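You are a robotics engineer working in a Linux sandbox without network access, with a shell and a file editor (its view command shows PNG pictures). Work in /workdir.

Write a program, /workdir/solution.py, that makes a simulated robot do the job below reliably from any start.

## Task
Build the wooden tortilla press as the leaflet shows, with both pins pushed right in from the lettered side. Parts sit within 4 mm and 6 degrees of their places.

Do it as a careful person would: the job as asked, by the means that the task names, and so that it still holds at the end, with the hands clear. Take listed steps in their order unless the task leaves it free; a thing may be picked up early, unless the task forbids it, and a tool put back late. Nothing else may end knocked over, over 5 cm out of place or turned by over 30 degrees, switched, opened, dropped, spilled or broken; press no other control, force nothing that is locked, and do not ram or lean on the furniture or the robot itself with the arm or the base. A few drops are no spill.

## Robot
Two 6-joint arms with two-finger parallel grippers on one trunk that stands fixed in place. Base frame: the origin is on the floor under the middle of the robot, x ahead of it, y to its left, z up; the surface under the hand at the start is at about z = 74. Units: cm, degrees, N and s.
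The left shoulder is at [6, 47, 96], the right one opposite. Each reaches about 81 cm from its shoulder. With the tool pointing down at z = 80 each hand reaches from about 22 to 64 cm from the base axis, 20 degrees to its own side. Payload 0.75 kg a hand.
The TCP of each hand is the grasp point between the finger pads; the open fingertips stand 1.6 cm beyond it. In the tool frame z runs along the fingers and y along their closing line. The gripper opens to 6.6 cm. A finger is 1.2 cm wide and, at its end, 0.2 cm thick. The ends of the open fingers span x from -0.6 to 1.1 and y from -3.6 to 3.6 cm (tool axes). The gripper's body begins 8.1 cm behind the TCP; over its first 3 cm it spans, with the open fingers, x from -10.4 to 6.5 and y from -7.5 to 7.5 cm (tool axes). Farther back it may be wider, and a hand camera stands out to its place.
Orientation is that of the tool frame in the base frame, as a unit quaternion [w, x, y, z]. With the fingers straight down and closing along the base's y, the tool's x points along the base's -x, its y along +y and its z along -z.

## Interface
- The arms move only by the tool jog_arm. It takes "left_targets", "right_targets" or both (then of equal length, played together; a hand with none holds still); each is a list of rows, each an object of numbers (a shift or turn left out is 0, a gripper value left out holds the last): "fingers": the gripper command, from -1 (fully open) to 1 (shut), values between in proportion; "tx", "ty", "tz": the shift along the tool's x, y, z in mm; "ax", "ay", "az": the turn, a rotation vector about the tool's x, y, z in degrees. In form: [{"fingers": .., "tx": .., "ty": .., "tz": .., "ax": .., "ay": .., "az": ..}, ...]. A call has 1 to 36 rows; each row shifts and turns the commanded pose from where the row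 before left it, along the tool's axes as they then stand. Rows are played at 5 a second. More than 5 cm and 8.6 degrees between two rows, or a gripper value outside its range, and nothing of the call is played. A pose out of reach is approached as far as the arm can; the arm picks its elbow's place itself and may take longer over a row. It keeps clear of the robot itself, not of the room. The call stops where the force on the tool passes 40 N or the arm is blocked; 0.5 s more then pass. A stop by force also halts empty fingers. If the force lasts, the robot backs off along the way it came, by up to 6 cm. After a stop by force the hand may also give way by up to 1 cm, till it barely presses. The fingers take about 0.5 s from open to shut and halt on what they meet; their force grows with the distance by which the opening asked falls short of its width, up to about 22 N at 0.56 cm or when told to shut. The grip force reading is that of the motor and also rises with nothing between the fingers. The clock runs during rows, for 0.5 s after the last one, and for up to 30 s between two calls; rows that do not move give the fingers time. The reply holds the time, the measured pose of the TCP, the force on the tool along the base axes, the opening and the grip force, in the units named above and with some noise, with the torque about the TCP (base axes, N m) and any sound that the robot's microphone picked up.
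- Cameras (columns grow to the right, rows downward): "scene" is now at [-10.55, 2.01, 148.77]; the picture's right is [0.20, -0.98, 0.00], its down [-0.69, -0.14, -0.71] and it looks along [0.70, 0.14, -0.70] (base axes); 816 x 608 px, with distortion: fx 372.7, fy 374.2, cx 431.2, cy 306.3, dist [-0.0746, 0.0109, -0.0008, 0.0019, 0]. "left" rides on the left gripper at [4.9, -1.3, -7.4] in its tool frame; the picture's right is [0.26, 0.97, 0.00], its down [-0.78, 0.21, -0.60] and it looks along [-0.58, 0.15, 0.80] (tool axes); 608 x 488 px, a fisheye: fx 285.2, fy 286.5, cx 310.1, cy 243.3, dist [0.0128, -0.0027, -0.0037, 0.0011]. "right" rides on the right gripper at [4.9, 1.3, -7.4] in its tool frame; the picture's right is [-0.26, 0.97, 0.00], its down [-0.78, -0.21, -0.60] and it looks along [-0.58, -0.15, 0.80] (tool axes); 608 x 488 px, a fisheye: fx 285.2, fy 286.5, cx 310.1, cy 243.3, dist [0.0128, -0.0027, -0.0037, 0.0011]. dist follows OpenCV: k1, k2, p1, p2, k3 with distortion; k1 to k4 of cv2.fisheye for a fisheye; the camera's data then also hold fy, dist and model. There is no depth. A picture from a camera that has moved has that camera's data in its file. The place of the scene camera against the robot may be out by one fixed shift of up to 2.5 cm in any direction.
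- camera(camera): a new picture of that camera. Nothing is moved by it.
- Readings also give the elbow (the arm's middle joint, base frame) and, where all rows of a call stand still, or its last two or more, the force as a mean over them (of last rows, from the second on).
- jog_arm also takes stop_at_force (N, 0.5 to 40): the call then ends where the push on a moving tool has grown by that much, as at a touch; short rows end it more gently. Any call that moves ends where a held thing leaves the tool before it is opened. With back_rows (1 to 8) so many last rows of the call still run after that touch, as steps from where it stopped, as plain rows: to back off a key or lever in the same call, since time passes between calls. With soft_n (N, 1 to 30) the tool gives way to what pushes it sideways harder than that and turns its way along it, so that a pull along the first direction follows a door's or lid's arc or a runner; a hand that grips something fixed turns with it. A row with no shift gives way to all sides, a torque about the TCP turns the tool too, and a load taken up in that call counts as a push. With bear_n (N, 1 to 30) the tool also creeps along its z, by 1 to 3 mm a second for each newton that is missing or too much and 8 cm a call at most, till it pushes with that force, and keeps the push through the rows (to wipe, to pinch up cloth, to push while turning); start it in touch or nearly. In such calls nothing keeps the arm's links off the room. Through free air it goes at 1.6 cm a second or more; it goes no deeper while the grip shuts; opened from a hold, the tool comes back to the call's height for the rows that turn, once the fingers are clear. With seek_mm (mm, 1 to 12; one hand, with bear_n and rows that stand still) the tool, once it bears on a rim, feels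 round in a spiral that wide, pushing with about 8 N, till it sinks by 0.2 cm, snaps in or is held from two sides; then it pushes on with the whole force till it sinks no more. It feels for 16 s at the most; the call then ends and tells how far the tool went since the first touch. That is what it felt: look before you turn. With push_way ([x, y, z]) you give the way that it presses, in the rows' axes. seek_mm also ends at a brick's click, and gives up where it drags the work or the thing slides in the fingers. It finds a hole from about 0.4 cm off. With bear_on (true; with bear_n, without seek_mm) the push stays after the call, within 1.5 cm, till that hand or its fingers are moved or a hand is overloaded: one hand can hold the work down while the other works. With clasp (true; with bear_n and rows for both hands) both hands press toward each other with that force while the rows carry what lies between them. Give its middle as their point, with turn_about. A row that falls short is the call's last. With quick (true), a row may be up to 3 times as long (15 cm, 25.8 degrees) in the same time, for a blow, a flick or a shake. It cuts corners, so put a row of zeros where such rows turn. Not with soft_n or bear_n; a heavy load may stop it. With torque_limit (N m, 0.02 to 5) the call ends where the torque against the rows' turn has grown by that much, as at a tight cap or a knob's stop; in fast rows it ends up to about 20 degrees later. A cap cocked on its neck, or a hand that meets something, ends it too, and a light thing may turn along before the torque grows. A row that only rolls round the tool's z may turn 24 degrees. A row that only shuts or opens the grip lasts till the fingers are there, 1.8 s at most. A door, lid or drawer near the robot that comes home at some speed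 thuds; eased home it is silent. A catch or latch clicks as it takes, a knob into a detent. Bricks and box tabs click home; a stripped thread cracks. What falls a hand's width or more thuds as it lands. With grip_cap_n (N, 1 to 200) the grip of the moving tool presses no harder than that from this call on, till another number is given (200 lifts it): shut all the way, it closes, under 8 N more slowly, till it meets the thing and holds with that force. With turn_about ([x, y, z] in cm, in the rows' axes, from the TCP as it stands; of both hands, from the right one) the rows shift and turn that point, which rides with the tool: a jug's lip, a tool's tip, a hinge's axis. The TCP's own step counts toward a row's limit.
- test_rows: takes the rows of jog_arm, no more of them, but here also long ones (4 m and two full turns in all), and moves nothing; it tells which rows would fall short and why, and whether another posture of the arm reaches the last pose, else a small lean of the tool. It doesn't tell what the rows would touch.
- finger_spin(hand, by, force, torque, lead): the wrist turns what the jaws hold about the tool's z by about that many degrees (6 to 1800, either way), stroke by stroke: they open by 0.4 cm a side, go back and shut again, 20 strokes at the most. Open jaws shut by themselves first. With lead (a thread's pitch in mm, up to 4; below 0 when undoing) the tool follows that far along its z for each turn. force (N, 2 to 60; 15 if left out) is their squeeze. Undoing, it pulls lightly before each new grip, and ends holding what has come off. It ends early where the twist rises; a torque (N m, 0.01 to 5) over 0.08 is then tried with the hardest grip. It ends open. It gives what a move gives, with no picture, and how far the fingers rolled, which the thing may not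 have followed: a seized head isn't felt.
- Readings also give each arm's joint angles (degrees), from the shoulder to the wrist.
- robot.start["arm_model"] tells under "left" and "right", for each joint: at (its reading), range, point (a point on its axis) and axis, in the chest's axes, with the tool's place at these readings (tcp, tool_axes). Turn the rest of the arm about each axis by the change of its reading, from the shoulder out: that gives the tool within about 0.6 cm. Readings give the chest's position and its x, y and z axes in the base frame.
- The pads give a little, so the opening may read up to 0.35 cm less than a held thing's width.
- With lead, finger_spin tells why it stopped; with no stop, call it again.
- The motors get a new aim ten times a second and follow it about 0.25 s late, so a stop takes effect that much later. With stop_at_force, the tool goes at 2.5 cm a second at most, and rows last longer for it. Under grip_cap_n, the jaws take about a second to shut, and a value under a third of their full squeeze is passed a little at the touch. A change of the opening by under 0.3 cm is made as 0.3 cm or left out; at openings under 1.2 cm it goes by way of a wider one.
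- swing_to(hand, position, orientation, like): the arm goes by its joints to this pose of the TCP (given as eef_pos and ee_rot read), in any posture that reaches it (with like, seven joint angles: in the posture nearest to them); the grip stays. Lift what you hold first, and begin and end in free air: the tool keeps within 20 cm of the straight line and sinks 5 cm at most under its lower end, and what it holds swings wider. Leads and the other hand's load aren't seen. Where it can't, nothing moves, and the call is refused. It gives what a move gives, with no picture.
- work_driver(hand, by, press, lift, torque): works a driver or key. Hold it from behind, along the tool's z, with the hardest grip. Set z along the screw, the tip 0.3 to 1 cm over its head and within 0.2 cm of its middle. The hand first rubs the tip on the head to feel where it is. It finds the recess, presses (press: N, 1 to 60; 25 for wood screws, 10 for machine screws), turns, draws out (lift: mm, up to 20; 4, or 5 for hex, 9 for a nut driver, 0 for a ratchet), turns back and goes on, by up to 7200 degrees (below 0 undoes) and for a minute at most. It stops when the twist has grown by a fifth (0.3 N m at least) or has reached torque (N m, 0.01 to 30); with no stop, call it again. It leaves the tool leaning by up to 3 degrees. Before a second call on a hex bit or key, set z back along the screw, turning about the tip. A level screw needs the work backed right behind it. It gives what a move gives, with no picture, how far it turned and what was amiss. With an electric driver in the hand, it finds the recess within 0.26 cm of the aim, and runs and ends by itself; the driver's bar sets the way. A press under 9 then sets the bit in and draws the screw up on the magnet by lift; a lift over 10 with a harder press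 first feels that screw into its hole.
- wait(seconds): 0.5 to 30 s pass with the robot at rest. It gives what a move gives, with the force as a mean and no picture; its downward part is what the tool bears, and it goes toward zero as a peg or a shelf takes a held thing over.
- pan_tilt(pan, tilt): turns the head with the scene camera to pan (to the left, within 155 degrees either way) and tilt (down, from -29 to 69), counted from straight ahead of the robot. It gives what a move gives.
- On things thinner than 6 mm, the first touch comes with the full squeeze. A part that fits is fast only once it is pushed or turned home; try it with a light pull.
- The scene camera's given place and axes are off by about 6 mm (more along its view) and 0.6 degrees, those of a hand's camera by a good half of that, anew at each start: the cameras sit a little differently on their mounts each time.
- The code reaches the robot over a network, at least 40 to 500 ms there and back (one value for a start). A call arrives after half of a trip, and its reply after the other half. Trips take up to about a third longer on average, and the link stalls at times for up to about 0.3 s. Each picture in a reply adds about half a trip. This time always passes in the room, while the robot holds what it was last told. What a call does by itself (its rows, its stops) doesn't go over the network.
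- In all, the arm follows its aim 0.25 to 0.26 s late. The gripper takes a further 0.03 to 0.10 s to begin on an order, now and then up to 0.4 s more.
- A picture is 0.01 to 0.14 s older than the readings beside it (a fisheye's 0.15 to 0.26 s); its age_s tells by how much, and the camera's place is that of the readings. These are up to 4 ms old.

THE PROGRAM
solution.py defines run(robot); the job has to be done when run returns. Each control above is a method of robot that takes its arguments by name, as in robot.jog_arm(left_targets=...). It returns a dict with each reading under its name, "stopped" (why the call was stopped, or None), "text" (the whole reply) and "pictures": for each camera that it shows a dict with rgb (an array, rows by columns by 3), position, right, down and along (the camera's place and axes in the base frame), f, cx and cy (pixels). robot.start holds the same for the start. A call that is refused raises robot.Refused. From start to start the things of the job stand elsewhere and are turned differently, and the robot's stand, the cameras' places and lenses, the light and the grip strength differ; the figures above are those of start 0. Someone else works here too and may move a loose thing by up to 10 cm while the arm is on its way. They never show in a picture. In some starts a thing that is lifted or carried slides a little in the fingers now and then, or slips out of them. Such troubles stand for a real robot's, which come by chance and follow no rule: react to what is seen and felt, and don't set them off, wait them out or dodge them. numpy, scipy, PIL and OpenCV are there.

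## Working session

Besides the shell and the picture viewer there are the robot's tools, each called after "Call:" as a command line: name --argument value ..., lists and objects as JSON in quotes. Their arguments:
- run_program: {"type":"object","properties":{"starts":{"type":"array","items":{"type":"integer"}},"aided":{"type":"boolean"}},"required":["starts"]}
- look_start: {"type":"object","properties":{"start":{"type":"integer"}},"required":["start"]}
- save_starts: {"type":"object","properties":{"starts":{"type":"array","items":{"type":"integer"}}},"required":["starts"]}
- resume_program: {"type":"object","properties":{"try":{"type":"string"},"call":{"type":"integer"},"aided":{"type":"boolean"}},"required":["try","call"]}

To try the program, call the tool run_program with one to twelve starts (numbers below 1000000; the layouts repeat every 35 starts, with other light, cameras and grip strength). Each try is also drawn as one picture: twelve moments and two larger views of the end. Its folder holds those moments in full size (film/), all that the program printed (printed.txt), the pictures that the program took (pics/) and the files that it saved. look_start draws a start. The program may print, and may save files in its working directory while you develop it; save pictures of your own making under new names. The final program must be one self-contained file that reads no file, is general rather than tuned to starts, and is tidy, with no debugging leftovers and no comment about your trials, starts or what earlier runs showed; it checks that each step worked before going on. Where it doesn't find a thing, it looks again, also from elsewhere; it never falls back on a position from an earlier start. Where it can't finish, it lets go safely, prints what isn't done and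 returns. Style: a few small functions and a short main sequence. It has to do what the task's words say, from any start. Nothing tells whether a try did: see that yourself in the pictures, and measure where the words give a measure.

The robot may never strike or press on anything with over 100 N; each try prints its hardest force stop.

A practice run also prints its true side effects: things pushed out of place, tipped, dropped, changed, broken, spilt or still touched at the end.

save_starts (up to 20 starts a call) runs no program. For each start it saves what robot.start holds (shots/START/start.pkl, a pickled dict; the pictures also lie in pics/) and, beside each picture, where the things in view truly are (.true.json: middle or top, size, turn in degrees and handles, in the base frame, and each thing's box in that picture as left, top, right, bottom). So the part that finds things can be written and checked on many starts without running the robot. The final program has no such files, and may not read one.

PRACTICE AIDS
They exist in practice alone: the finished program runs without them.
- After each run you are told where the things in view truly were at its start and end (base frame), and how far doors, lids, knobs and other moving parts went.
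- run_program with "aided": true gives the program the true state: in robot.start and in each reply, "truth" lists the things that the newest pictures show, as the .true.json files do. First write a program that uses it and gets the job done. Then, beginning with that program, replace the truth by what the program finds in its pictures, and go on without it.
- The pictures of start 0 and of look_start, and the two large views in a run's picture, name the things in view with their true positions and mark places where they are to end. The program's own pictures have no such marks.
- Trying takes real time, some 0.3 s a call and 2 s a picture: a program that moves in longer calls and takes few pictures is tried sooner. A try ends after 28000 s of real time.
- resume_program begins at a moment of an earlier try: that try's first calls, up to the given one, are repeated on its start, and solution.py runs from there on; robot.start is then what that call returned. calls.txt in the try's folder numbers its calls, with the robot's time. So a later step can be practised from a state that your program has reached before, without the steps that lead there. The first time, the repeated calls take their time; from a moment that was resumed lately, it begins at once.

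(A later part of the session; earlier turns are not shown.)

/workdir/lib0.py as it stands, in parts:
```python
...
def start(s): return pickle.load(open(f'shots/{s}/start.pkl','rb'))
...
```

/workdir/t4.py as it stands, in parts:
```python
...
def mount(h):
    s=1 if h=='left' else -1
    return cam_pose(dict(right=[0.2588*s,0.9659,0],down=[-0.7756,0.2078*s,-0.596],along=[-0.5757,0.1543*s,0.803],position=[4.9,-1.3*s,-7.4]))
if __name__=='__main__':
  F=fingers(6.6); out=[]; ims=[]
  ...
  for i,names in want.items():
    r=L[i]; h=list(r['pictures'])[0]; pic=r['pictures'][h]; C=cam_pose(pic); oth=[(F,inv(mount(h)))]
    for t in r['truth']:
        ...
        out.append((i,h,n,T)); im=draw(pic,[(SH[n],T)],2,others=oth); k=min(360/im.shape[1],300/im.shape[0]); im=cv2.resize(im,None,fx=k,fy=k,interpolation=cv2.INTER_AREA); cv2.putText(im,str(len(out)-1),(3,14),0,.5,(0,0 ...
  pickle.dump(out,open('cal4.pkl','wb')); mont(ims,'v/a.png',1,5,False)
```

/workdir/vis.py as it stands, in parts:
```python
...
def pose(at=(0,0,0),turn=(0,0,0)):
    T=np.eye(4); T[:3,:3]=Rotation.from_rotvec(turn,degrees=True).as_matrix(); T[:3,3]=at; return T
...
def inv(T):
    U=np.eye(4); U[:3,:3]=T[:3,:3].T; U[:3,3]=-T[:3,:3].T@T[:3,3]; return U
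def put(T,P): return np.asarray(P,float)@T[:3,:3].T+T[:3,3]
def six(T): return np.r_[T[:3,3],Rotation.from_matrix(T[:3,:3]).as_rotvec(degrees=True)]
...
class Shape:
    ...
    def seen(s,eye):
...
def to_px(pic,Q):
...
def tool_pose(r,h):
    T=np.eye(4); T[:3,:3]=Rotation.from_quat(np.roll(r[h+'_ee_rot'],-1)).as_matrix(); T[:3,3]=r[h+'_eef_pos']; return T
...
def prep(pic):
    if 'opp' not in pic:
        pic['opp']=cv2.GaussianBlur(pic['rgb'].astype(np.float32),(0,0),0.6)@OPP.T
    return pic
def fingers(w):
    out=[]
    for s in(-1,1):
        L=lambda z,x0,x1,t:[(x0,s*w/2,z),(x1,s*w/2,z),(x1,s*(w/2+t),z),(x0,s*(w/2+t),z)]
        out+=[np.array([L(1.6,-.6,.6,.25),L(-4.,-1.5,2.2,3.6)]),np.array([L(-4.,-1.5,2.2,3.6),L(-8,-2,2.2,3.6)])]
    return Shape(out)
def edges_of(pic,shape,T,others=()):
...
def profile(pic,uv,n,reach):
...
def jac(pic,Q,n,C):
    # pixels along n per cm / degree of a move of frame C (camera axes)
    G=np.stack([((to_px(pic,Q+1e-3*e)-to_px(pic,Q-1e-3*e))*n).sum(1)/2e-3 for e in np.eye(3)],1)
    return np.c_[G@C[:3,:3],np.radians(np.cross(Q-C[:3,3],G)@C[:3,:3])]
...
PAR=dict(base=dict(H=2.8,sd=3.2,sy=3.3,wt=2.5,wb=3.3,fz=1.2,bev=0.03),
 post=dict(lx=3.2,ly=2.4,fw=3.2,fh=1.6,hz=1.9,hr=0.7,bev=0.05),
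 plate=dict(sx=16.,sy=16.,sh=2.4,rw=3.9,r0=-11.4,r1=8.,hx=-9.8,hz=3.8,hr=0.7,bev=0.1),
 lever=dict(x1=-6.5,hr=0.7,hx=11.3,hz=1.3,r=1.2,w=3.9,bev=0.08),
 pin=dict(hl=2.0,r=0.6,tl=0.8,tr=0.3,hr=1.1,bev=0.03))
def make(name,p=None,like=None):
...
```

View /workdir/v/a.png

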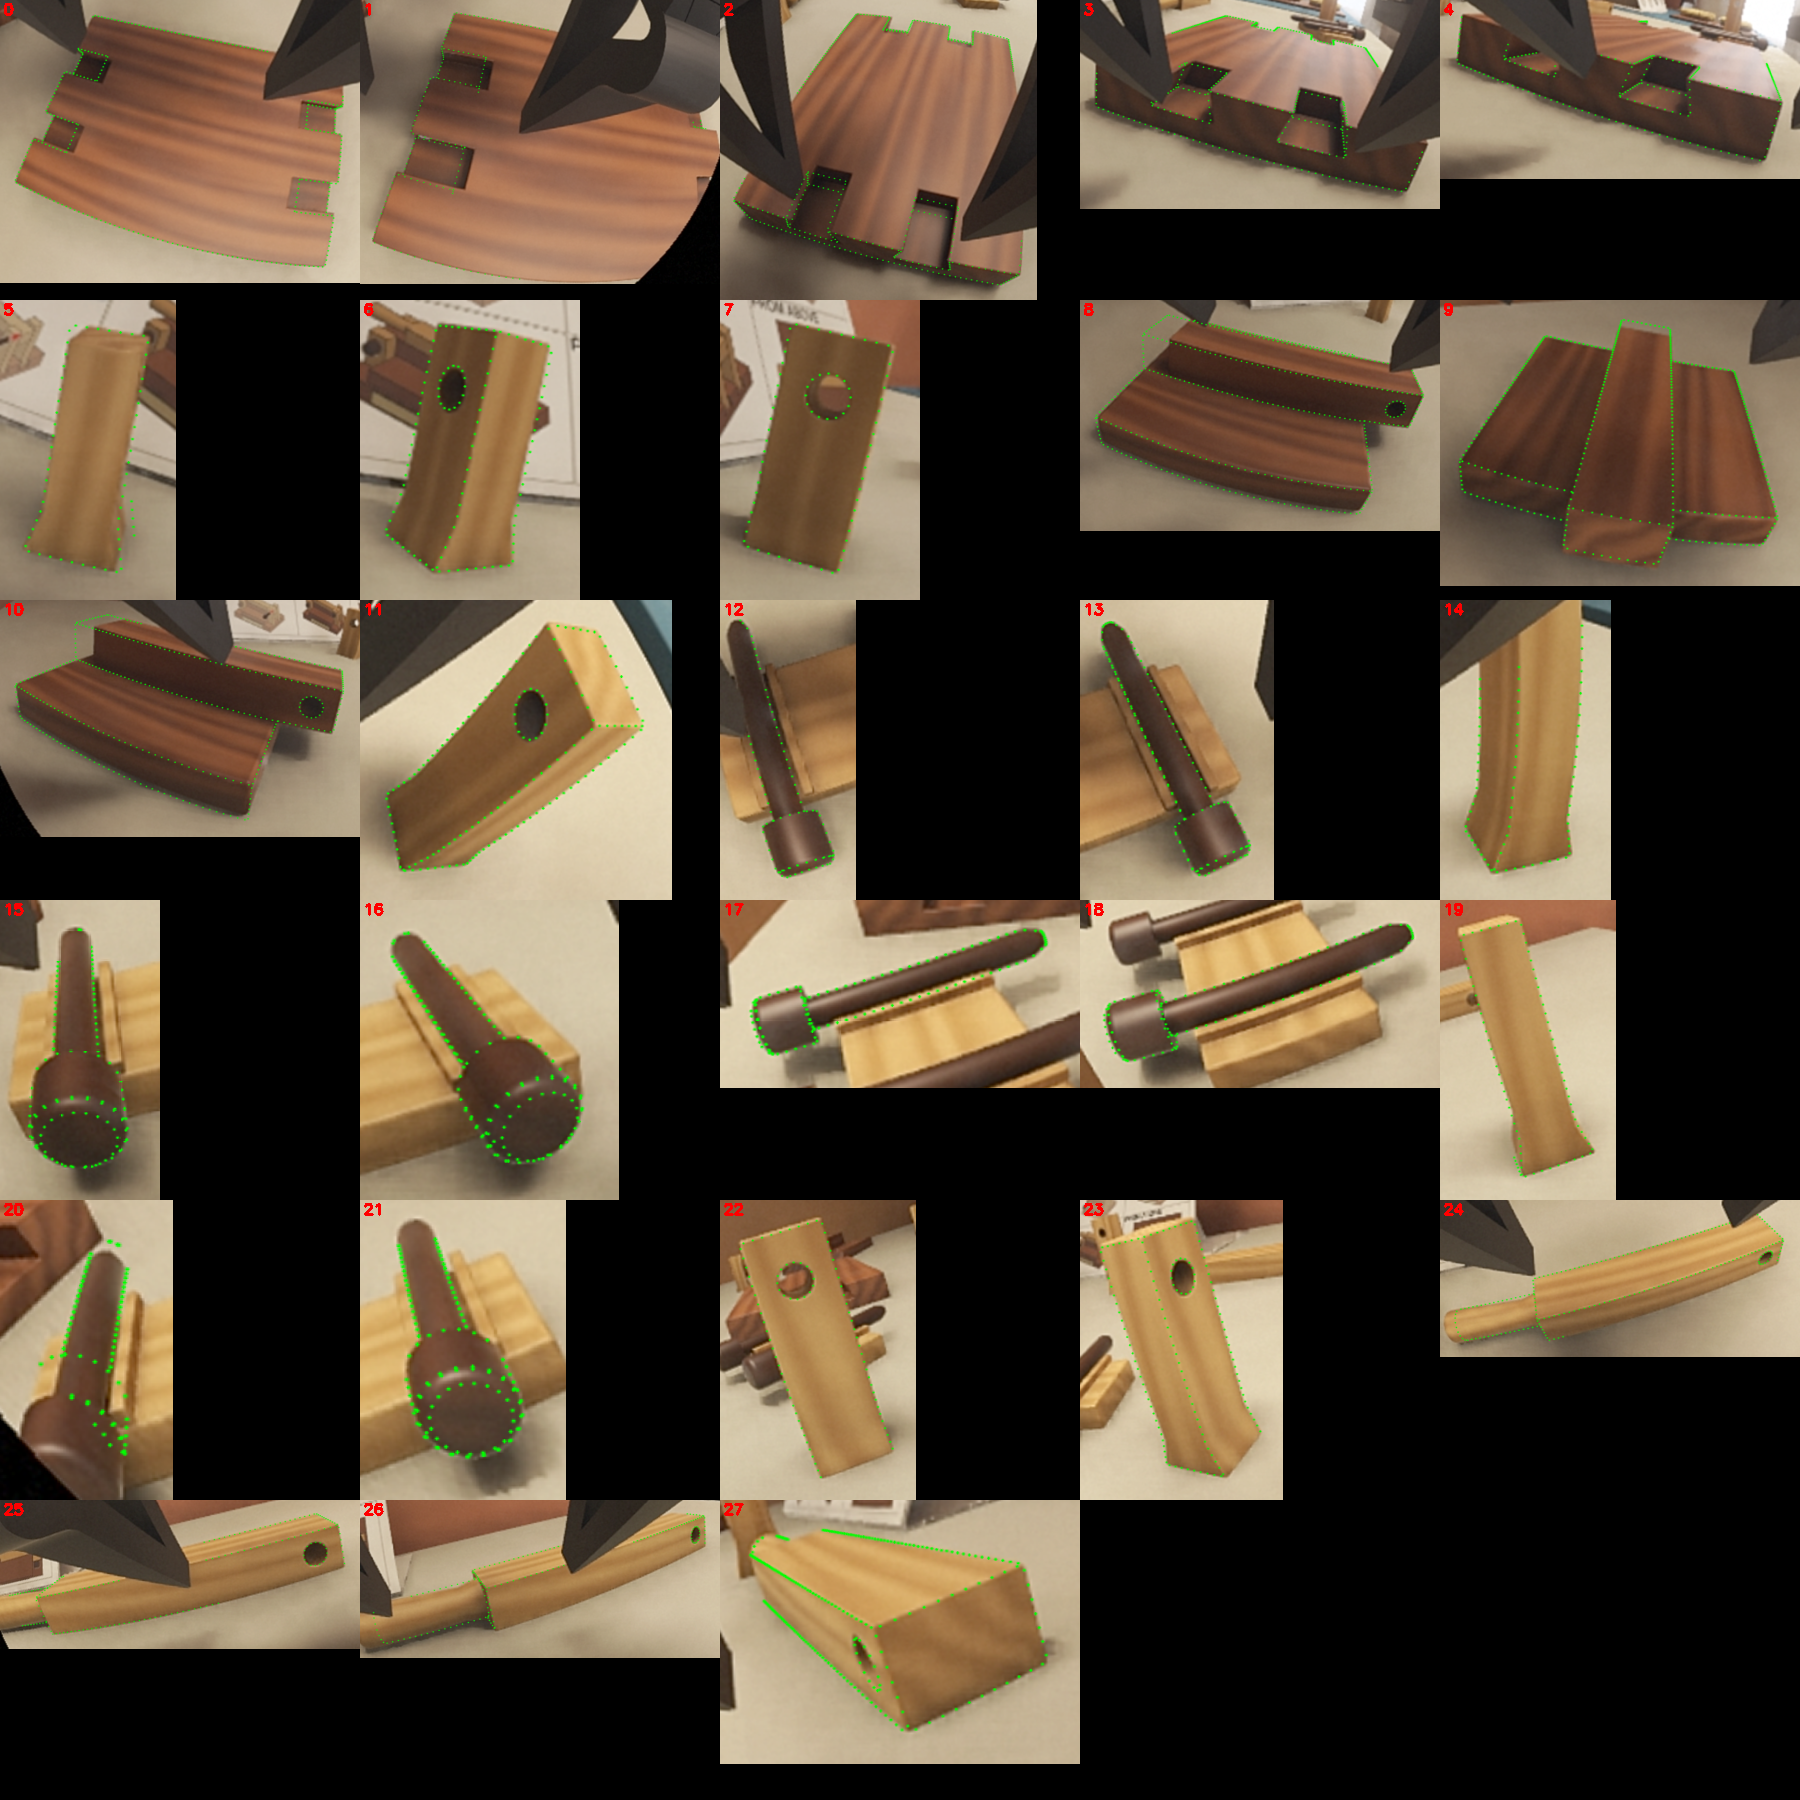

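```bash
cd /workdir; cat > calib.py <<'E'
from vis import *
import pickle
def bundle(views,key,free,iters=(3,2,2,1.5,1,1,.8,.8),psig=0.3,extra=None):
    p=dict(PAR[key]); p.update(extra or {}); p0=dict(p); views=[list(v) for v in views]  # pic,name,T,others
    for sp in iters:
        base={n:make(n,p) for n in set(v[1] for v in views)}
        pert={n:[make(n,{**p,k:p[k]+1e-3},base[n]) for k in free] for n in base}
        m=len(free); N=m+6*len(views); rows=[]
        for j,(pic,n,T,oth) in enumerate(views):
            sh=base[n]; prep(pic); idx,Q,uv,nn,sil=edges_of(pic,sh,T,oth); off,g=profile(pic,uv,nn,int(2.5*sp+1))
            J=np.zeros((len(idx),N)); J[:,m+6*j:m+6*j+6]=jac(pic,Q,nn,T@pose(sh.mid)); eye=inv(T)[:3,3]
            for k,s2 in enumerate(pert[n]):
                d=((to_px(pic,put(T,s2.seen(eye)[1][idx]))-uv)*nn).sum(1)/1e-3; J[:,k]=np.where(abs(d)<200,d,0)
            rows.append((J,off,g))
        J,off,g=(np.concatenate(a) for a in zip(*rows)); x=np.zeros(N)
        W=np.diag(np.r_[np.full(m,1/psig**2),np.tile([1,1,1,.1,.1,.1],len(views))]); e0=np.r_[[p[k]-p0[k] for k in free],np.zeros(N-m)]
        for _ in range(6):
            r=off-(J@x)[:,None]; q=g*np.exp(-0.5*(r/sp)**2); q/=q.sum(1,keepdims=True)+0.05
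            H=J.T@(J*(q.sum(1)/sp**2)[:,None])+W; x+=np.linalg.solve(H,J.T@(q*r).sum(1)/sp**2-W@(e0+x))
        for k,f in enumerate(free): p[f]+=x[k]
        for j,v in enumerate(views):
            K=pose(base[v[1]].mid); y=x[m+6*j:m+6*j+6]; v[2]=v[2]@K@pose(y[:3],y[3:])@inv(K)
    sd=np.sqrt(np.diag(np.linalg.inv(H)))[:m]
    print(key,' '.join('%s=%.3f(%.3f)'%(f,p[f],s) for f,s in zip(free,sd)),'rms %.2f'%np.sqrt((q*r*r).sum()/q.sum()),'in %.2f'%q.sum(1).mean())
    return p,views
if __name__=='__main__':
    from t4 import mount,L
    out=pickle.load(open('cal4.pkl','rb')); F=fingers(6.6)
    def V(ids): return [(L[out[k][0]]['pictures'][out[k][1]],out[k][2],out[k][3],[(F,inv(mount(out[k][1])))]) for k in ids]
    bundle(V([0,1,2,3,4]),'base',['H','sd','sy','wt','wb','fz','bev'],extra=dict(sd=3.55))
    bundle(V([6,7,11,14,19,22,23]),'post',['lx','ly','fw','fh','hz','hr','bev'])
    bundle(V([8,9,10]),'plate',['sx','sy','sh','rw','r0','r1','hx','hz','hr','bev'],extra=dict(r1=6))
    bundle(V([24,25,26,27]),'lever',['x1','hr','hx','hz','r','w','bev'])
    bundle(V([12,13,15,16,18,21]),'pin',['hl','r','tl','tr','hr'])
E
time python3 calib.py
```

```text
base H=2.769(0.011) sd=3.792(0.007) sy=3.157(0.004) wt=2.372(0.016) wb=3.359(0.016) fz=1.163(0.011) bev=0.007(0.015) rms 0.36 in 0.89
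post lx=3.157(0.017) ly=2.161(0.019) fw=3.139(0.037) fh=1.592(0.057) hz=1.980(0.011) hr=0.678(0.007) bev=0.011(0.035) rms 0.33 in 0.91
plate sx=15.832(0.053) sy=15.886(0.068) sh=2.195(0.009) rw=3.863(0.020) r0=-11.367(0.037) r1=5.957(0.028) hx=-9.817(0.040) hz=3.718(0.017) hr=0.680(0.011) bev=0.106(0.025) rms 0.53 in 0.89
lever x1=-5.800(0.043) hr=0.683(0.010) hx=11.344(0.023) hz=1.348(0.015) r=1.136(0.007) w=3.886(0.022) bev=0.003(0.016) rms 0.44 in 0.89
pin hl=2.288(0.016) r=0.607(0.004) tl=0.689(0.077) tr=0.273(0.047) hr=1.110(0.009) rms 0.62 in 0.83
real	0m1.274s
user	0m2.109s
sys	0m0.103s
```

```bash
cd /workdir; cat > kin.py <<'E'
from vis import *
UPPER,FORE,HAND,BEND=30.59,30.0,19.97,11.31
SIDE={'left':1,'right':-1}
def rot(ax,deg): return Rotation.from_euler(ax,deg,degrees=True).as_matrix()
# q: heading, shoulder, elbow, roll, pitch, spin
def fk(h,q):
    a=np.radians(q[1]+BEND); b=np.radians(q[1]+q[2]); H=rot('z',q[0])
    w=np.array([6,47*SIDE[h],96.])+H@np.array([UPPER*np.sin(a)+FORE*np.sin(b),0,UPPER*np.cos(a)+FORE*np.cos(b)])
    T=np.eye(4); T[:3,:3]=H@rot('y',q[1]+q[2])@rot('ZYZ',q[3:]); T[:3,3]=w+HAND*T[:3,2]; return T
def ik(h,T):
    w=T[:3,3]-HAND*T[:3,2]-(6,47*SIDE[h],96.); r=np.hypot(w[0],w[1]); d=np.linalg.norm(w)
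    q0=np.degrees(np.arctan2(w[1],w[0])); m=np.degrees(np.arctan2(r,w[2]))
    a=m-np.degrees(np.arccos(np.clip((UPPER**2+d*d-FORE**2)/(2*UPPER*d),-1,1))); b=m+np.degrees(np.arccos(np.clip((FORE**2+d*d-UPPER**2)/(2*FORE*d),-1,1)))
    e=Rotation.from_matrix((rot('z',q0)@rot('y',b)).T@T[:3,:3]).as_euler('ZYZ',degrees=True)
    return np.r_[q0,a-BEND,b-a+BEND,e]
E
cat > t5.py <<'E'
from kin import *; from lib0 import start
for s in (0,1,25,28):
    d=start(s)
    for h in SIDE: print(h,np.round(ik(h,tool_pose(d,h)),2),d[h+'_joint angles'])
E
python3 t5.py
cat > solution.py <<'E'
import sys; sys.path.insert(0,'/workdir')
import pickle
from kin import *
LOG=[]
DOWN=np.diag([-1.,1,-1])
def quat(T): return [float(v) for v in np.roll(Rotation.from_matrix(T[:3,:3]).as_quat(),1)]
def down(x,y,z,yaw=0,pitch=0):
    T=np.eye(4); T[:3,:3]=rot('z',yaw)@rot('y',-pitch)@DOWN; T[:3,3]=x,y,z; return T
def row(A,B):
    v=six(inv(A)@B); return dict(zip(('tx','ty','tz','ax','ay','az'),map(float,v*(10,10,10,1,1,1))))
def run(robot):
    h='left'
    robot.swing_to(hand='right',position=[30,-55,105],orientation=[0,0,1,0])
    st={}
    def log(tag,r): LOG.append((tag,st['c'].copy(),r))
    def swing(T):
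        r=robot.swing_to(hand=h,position=list(map(float,T[:3,3])),orientation=quat(T)); st['c']=T; log('swing',r)
    def go(Ts,tag):
        rows=[]
        for T in Ts: rows.append(row(st['c'],T)); st['c']=T
        log(tag,robot.jog_arm(left_targets=rows))
    def cam(): log('cam',robot.camera(camera=h))
    T0=down(38,24,88,-40,5)
    swing(T0)
    for k in range(4): log('wait',robot.wait(seconds=2))
    q0=ik(h,T0)
    seq=np.r_[np.arange(1,9),np.arange(7,-9,-1),np.arange(-7,1)]
    step=np.array([.25,.25,.25,.4,.4,.4])
    for k,v in enumerate(seq):
        go([fk(h,q0+v*step)],'all')
        if k%3==1: cam()
    for j in range(6):
        for v in (2,4,6,3,0,-3,-6,0):
            q=q0.copy(); q[j]+=v*step[j]; go([fk(h,q)],'j%d'%j)
    for rep in range(3):
        go([fk(h,q0+6*step*(-1)**rep)]*2,'off')
        go([fk(h,q0+a*step) for a in (5,5,-4,-4,3.2,3.2,-2.4,-2.4,1.7,1.7,-1.1,-1.1,.5,.5,0)],'dither'); cam()
    pickle.dump(LOG,open('log.pkl','wb'))
E
```

```text
left [-5.994e+01  1.075e+01  7.375e+01  1.000e-02  9.643e+01 -5.983e+01] [60.0, 10.8, 0.0, 73.7, 0.0, 96.4, 59.8]
right [5.205e+01 1.650e+01 7.193e+01 3.000e-02 9.246e+01 5.171e+01] [52.1, 16.6, 0.0, 71.9, 0.0, 92.5, 51.8]
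left [-6.1590e+01  2.3430e+01  5.6750e+01 -2.0000e-02  1.0075e+02 -6.1250e+01] [61.5, 23.6, 0.0, 56.6, 0.2, 100.8, 61.2]
right [ 3.0870e+01 -5.1100e+00  1.0122e+02  6.0000e-02  8.4660e+01  3.0750e+01] [30.9, -5.0, 0.0, 101.1, 0.1, 84.7, 30.7]
left [23.47  1.89 93.42  0.16 86.49 23.34] [-23.5, 2.0, 0.0, 93.3, -0.1, 86.5, -23.4]
right [ 1.597e+01 -2.810e+00  9.735e+01  8.000e-02  8.615e+01  1.585e+01] [16.0, -2.7, 0.0, 97.2, 0.1, 86.3, 15.9]
left [-50.3    7.46  83.36  -0.    90.08 -50.18] [50.3, 7.5, 0.0, 83.3, 0.0, 90.1, 50.1]
right [-3.591e+01  1.630e+00  9.139e+01 -9.000e-02  8.847e+01 -3.580e+01] [-35.9, 1.8, 0.0, 91.2, -0.2, 88.6, -35.8]
```

Call:
run_program --starts '[4]' --aided true

```text
start 4: the program crashed; ended at 85 s after 99 calls; force stops 0; side effects: none; picture: runs/006_start4/film.png
truly, at the start (base frame, cm): wooden press base middle [38.9, 19.3, 75.4], turned 89.0 degrees; short wooden post middle [29.6, 46.2, 77.6], turned 85.0 degrees; short wooden post middle [61.6, 21.8, 77.6], turned 21.0 degrees; tall wooden post middle [34.0, -24.7, 79.0], turned -1.0 degrees; tall wooden post middle [59.8, 4.8, 79.0], turned 89.0 degrees; wooden press plate middle [47.6, 50.1, 76.6], turned 44.0 degrees; wooden press lever middle [61.0, -12.0, 75.3], turned -87.0 degrees; wooden pin middle [33.0, -8.5, 76.2], turned -67.0 degrees; wooden pin middle [35.5, -14.4, 76.2], turned -67.0 degrees; pin rest middle [34.4, -11.5, 75.0], turned -67.0 degrees
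truly, at the end (base frame, cm): wooden press base middle [38.9, 19.3, 75.4], turned 89.0 degrees; short wooden post middle [29.6, 46.2, 77.6], turned 85.0 degrees; short wooden post middle [61.6, 21.8, 77.6], turned 21.0 degrees; tall wooden post middle [34.0, -24.7, 79.0], turned -1.0 degrees; tall wooden post middle [59.8, 4.8, 79.0], turned 89.0 degrees; wooden press plate middle [47.6, 50.1, 76.6], turned 44.0 degrees; wooden press lever middle [61.0, -12.0, 75.3], turned -87.0 degrees; wooden pin middle [33.0, -8.5, 76.2], turned -67.0 degrees; wooden pin middle [35.5, -14.4, 76.2], turned -67.0 degrees; husk tamale middle [33.0, -73.8, 76.8], turned -90.0 degrees; husk tamale middle [33.0, -81.6, 76.8], turned -90.0 degrees; pin rest middle [34.4, -11.5, 75.0], turned -67.0 degrees; tortilla press leaflet middle [77.6, 20.9, 87.3], turned -88.0 degrees; husk tamale middle [47.8, -77.7, 76.8], turned -90.0 degrees; tamale board middle [40.5, -85.5, 74.6], turned -90.0 degrees; husk tamale middle [33.0, -89.4, 76.8], turned -90.0 degrees
Traceback (most recent call last):
  File "solution.py", line 37, in run
    go([fk(h,q0+a*step) for a in (5,5,-4,-4,3.2,3.2,-2.4,-2.4,1.7,1.7,-1.1,-1.1,.5,.5,0)],'dither'); cam()
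    ~~^^^^^^^^^^^^^^^^^^^^^^^^^^^^^^^^^^^^^^^^^^^^^^^^^^^^^^^^^^^^^^^^^^^^^^^^^^^^^^^^^^^^^^^^^^^^^
  File "solution.py", line 21, in go
    log(tag,robot.jog_arm(left_targets=rows))
            ~~~~~~~~~~~~~^^^^^^^^^^^^^^^^^^^
Refused: row 3 steps farther than a row can; nothing moved
```

```bash
cd /workdir; python3 - <<'E'
s=open('solution.py').read()
s=s.replace("def run(robot):\n    h='left'","import time\ndef run(robot):\n    try: main(robot)\n    finally: pickle.dump(LOG,open('log.pkl','wb'))\ndef main(robot):\n    h='left'")
s=s.replace("LOG.append((tag,st['c'].copy(),r))","LOG.append((tag,st['c'].copy(),r,time.time()))")
s=s.replace("(5,5,-4,-4,3.2,3.2,-2.4,-2.4,1.7,1.7,-1.1,-1.1,.5,.5,0)","(1,4,0,-4,-4,0,3.2,3.2,-2.4,-2.4,1.7,1.7,-1.1,-1.1,.5,.5,0)").replace("go([fk(h,q0+6*step*(-1)**rep)]*2","go([fk(h,q0+4*step*(-1)**rep)]*2")
s=s.replace("T0=down(38,24,88,-40,5)","b=[t for t in robot.start['truth'] if 'base' in t['name']][0]['centre']; T0=down(b[0]-6,b[1]+9,91,-40,15)")
open('solution.py','w').write(s)
E
```

```text
(no output)
```

Call:
run_program --starts '[4,5,12]' --aided true

```text
start 4: the program ran to its end; ended at 100 s after 106 calls; force stops 0; side effects: none; picture: runs/007_start4/film.png
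truly, at the start (base frame, cm): wooden press base middle [38.9, 19.3, 75.4], turned 89.0 degrees; short wooden post middle [29.6, 46.2, 77.6], turned 85.0 degrees; short wooden post middle [61.6, 21.8, 77.6], turned 21.0 degrees; tall wooden post middle [34.0, -24.7, 79.0], turned -1.0 degrees; tall wooden post middle [59.8, 4.8, 79.0], turned 89.0 degrees; wooden press plate middle [47.6, 50.1, 76.6], turned 44.0 degrees; wooden press lever middle [61.0, -12.0, 75.3], turned -87.0 degrees; wooden pin middle [33.0, -8.5, 76.2], turned -67.0 degrees; wooden pin middle [35.5, -14.4, 76.2], turned -67.0 degrees; pin rest middle [34.4, -11.5, 75.0], turned -67.0 degrees
truly, at the end (base frame, cm): wooden press base middle [38.9, 19.3, 75.4], turned 89.0 degrees; short wooden post middle [29.6, 46.2, 77.6], turned 85.0 degrees; short wooden post middle [61.6, 21.8, 77.6], turned 21.0 degrees; tall wooden post middle [34.0, -24.7, 79.0], turned -1.0 degrees; tall wooden post middle [59.8, 4.8, 79.0], turned 89.0 degrees; wooden press plate middle [47.6, 50.1, 76.6], turned 44.0 degrees; wooden press lever middle [61.0, -12.0, 75.3], turned -87.0 degrees; wooden pin middle [33.0, -8.5, 76.2], turned -67.0 degrees; wooden pin middle [35.5, -14.4, 76.2], turned -67.0 degrees; husk tamale middle [33.0, -73.8, 76.8], turned -90.0 degrees; husk tamale middle [33.0, -81.6, 76.8], turned -90.0 degrees; husk tamale middle [47.8, -77.7, 76.8], turned -90.0 degrees; pin rest middle [34.4, -11.5, 75.0], turned -67.0 degrees; tamale board middle [40.5, -85.5, 74.6], turned -90.0 degrees; husk tamale middle [33.0, -89.4, 76.8], turned -90.0 degrees

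start 5: the program ran to its end; ended at 108 s after 106 calls; force stops 0; side effects: none; picture: runs/007_start5/film.png
truly, at the start (base frame, cm): wooden press base middle [43.7, 1.0, 75.4], turned -88.0 degrees; short wooden post middle [30.9, 32.9, 77.6], turned 137.0 degrees; short wooden post middle [34.9, 18.5, 77.6], turned 88.0 degrees; tall wooden post middle [31.5, -20.9, 79.0], turned 98.0 degrees; tall wooden post middle [50.3, -32.8, 79.0], turned 143.0 degrees; wooden press plate middle [51.7, 31.9, 76.6], turned -4.0 degrees; wooden press lever middle [62.9, -6.5, 75.3], turned -78.0 degrees; wooden pin middle [50.0, -17.2, 76.2], turned -83.0 degrees; wooden pin middle [50.7, -23.6, 76.2], turned -83.0 degrees; pin rest middle [50.5, -20.5, 75.0], turned -83.0 degrees
truly, at the end (base frame, cm): wooden press base middle [43.7, 1.0, 75.4], turned -88.0 degrees; short wooden post middle [30.9, 32.9, 77.6], turned 137.0 degrees; short wooden post middle [34.9, 18.5, 77.6], turned 88.0 degrees; tall wooden post middle [31.5, -20.9, 79.0], turned 98.0 degrees; tall wooden post middle [50.3, -32.8, 79.0], turned 143.0 degrees; wooden press plate middle [51.7, 31.9, 76.6], turned -4.0 degrees; wooden press lever middle [62.9, -6.5, 75.3], turned -78.0 degrees; wooden pin middle [50.0, -17.2, 76.2], turned -83.0 degrees; wooden pin middle [50.7, -23.6, 76.2], turned -83.0 degrees; pin rest middle [50.5, -20.5, 75.0], turned -83.0 degrees; husk tamale middle [38.0, -78.8, 76.8], turned -90.0 degrees; husk tamale middle [38.0, -86.6, 76.8], turned -90.0 degrees

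start 12: the program ran to its end; ended at 104 s after 106 calls; force stops 0; side effects: none; picture: runs/007_start12/film.png
truly, at the start (base frame, cm): wooden press base middle [41.7, 8.0, 75.4], turned -99.0 degrees; short wooden post middle [61.2, 11.3, 77.6], turned 172.0 degrees; short wooden post middle [35.9, 40.8, 77.6], turned -67.0 degrees; tall wooden post middle [34.5, -10.0, 79.0], turned 80.0 degrees; tall wooden post middle [52.8, -33.4, 79.0], turned -58.0 degrees; wooden press plate middle [66.8, 36.6, 76.6], turned -87.0 degrees; wooden press lever middle [69.7, -38.1, 75.3], turned 91.0 degrees; wooden pin middle [44.7, -13.8, 76.2], turned -90.0 degrees; wooden pin middle [44.8, -20.2, 76.2], turned -90.0 degrees; pin rest middle [44.9, -17.1, 75.0], turned -90.0 degrees
truly, at the end (base frame, cm): wooden press base middle [41.7, 8.0, 75.4], turned -99.0 degrees; short wooden post middle [61.2, 11.3, 77.6], turned 172.0 degrees; short wooden post middle [35.9, 40.8, 77.6], turned -67.0 degrees; tall wooden post middle [34.5, -10.0, 79.0], turned 80.0 degrees; tall wooden post middle [52.8, -33.4, 79.0], turned -58.0 degrees; wooden press plate middle [66.8, 36.6, 76.6], turned -87.0 degrees; wooden press lever middle [69.7, -38.1, 75.3], turned 91.0 degrees; wooden pin middle [44.7, -13.8, 76.2], turned -90.0 degrees; wooden pin middle [44.8, -20.2, 76.2], turned -90.0 degrees; pin rest middle [44.9, -17.1, 75.0], turned -90.0 degrees; husk tamale middle [43.0, -83.8, 76.8], turned -90.0 degrees
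```

```bash
ls /workdir/runs
```

```text
002_start1
004_start0
005_start4
006_start4
007_start12
007_start4
007_start5
```

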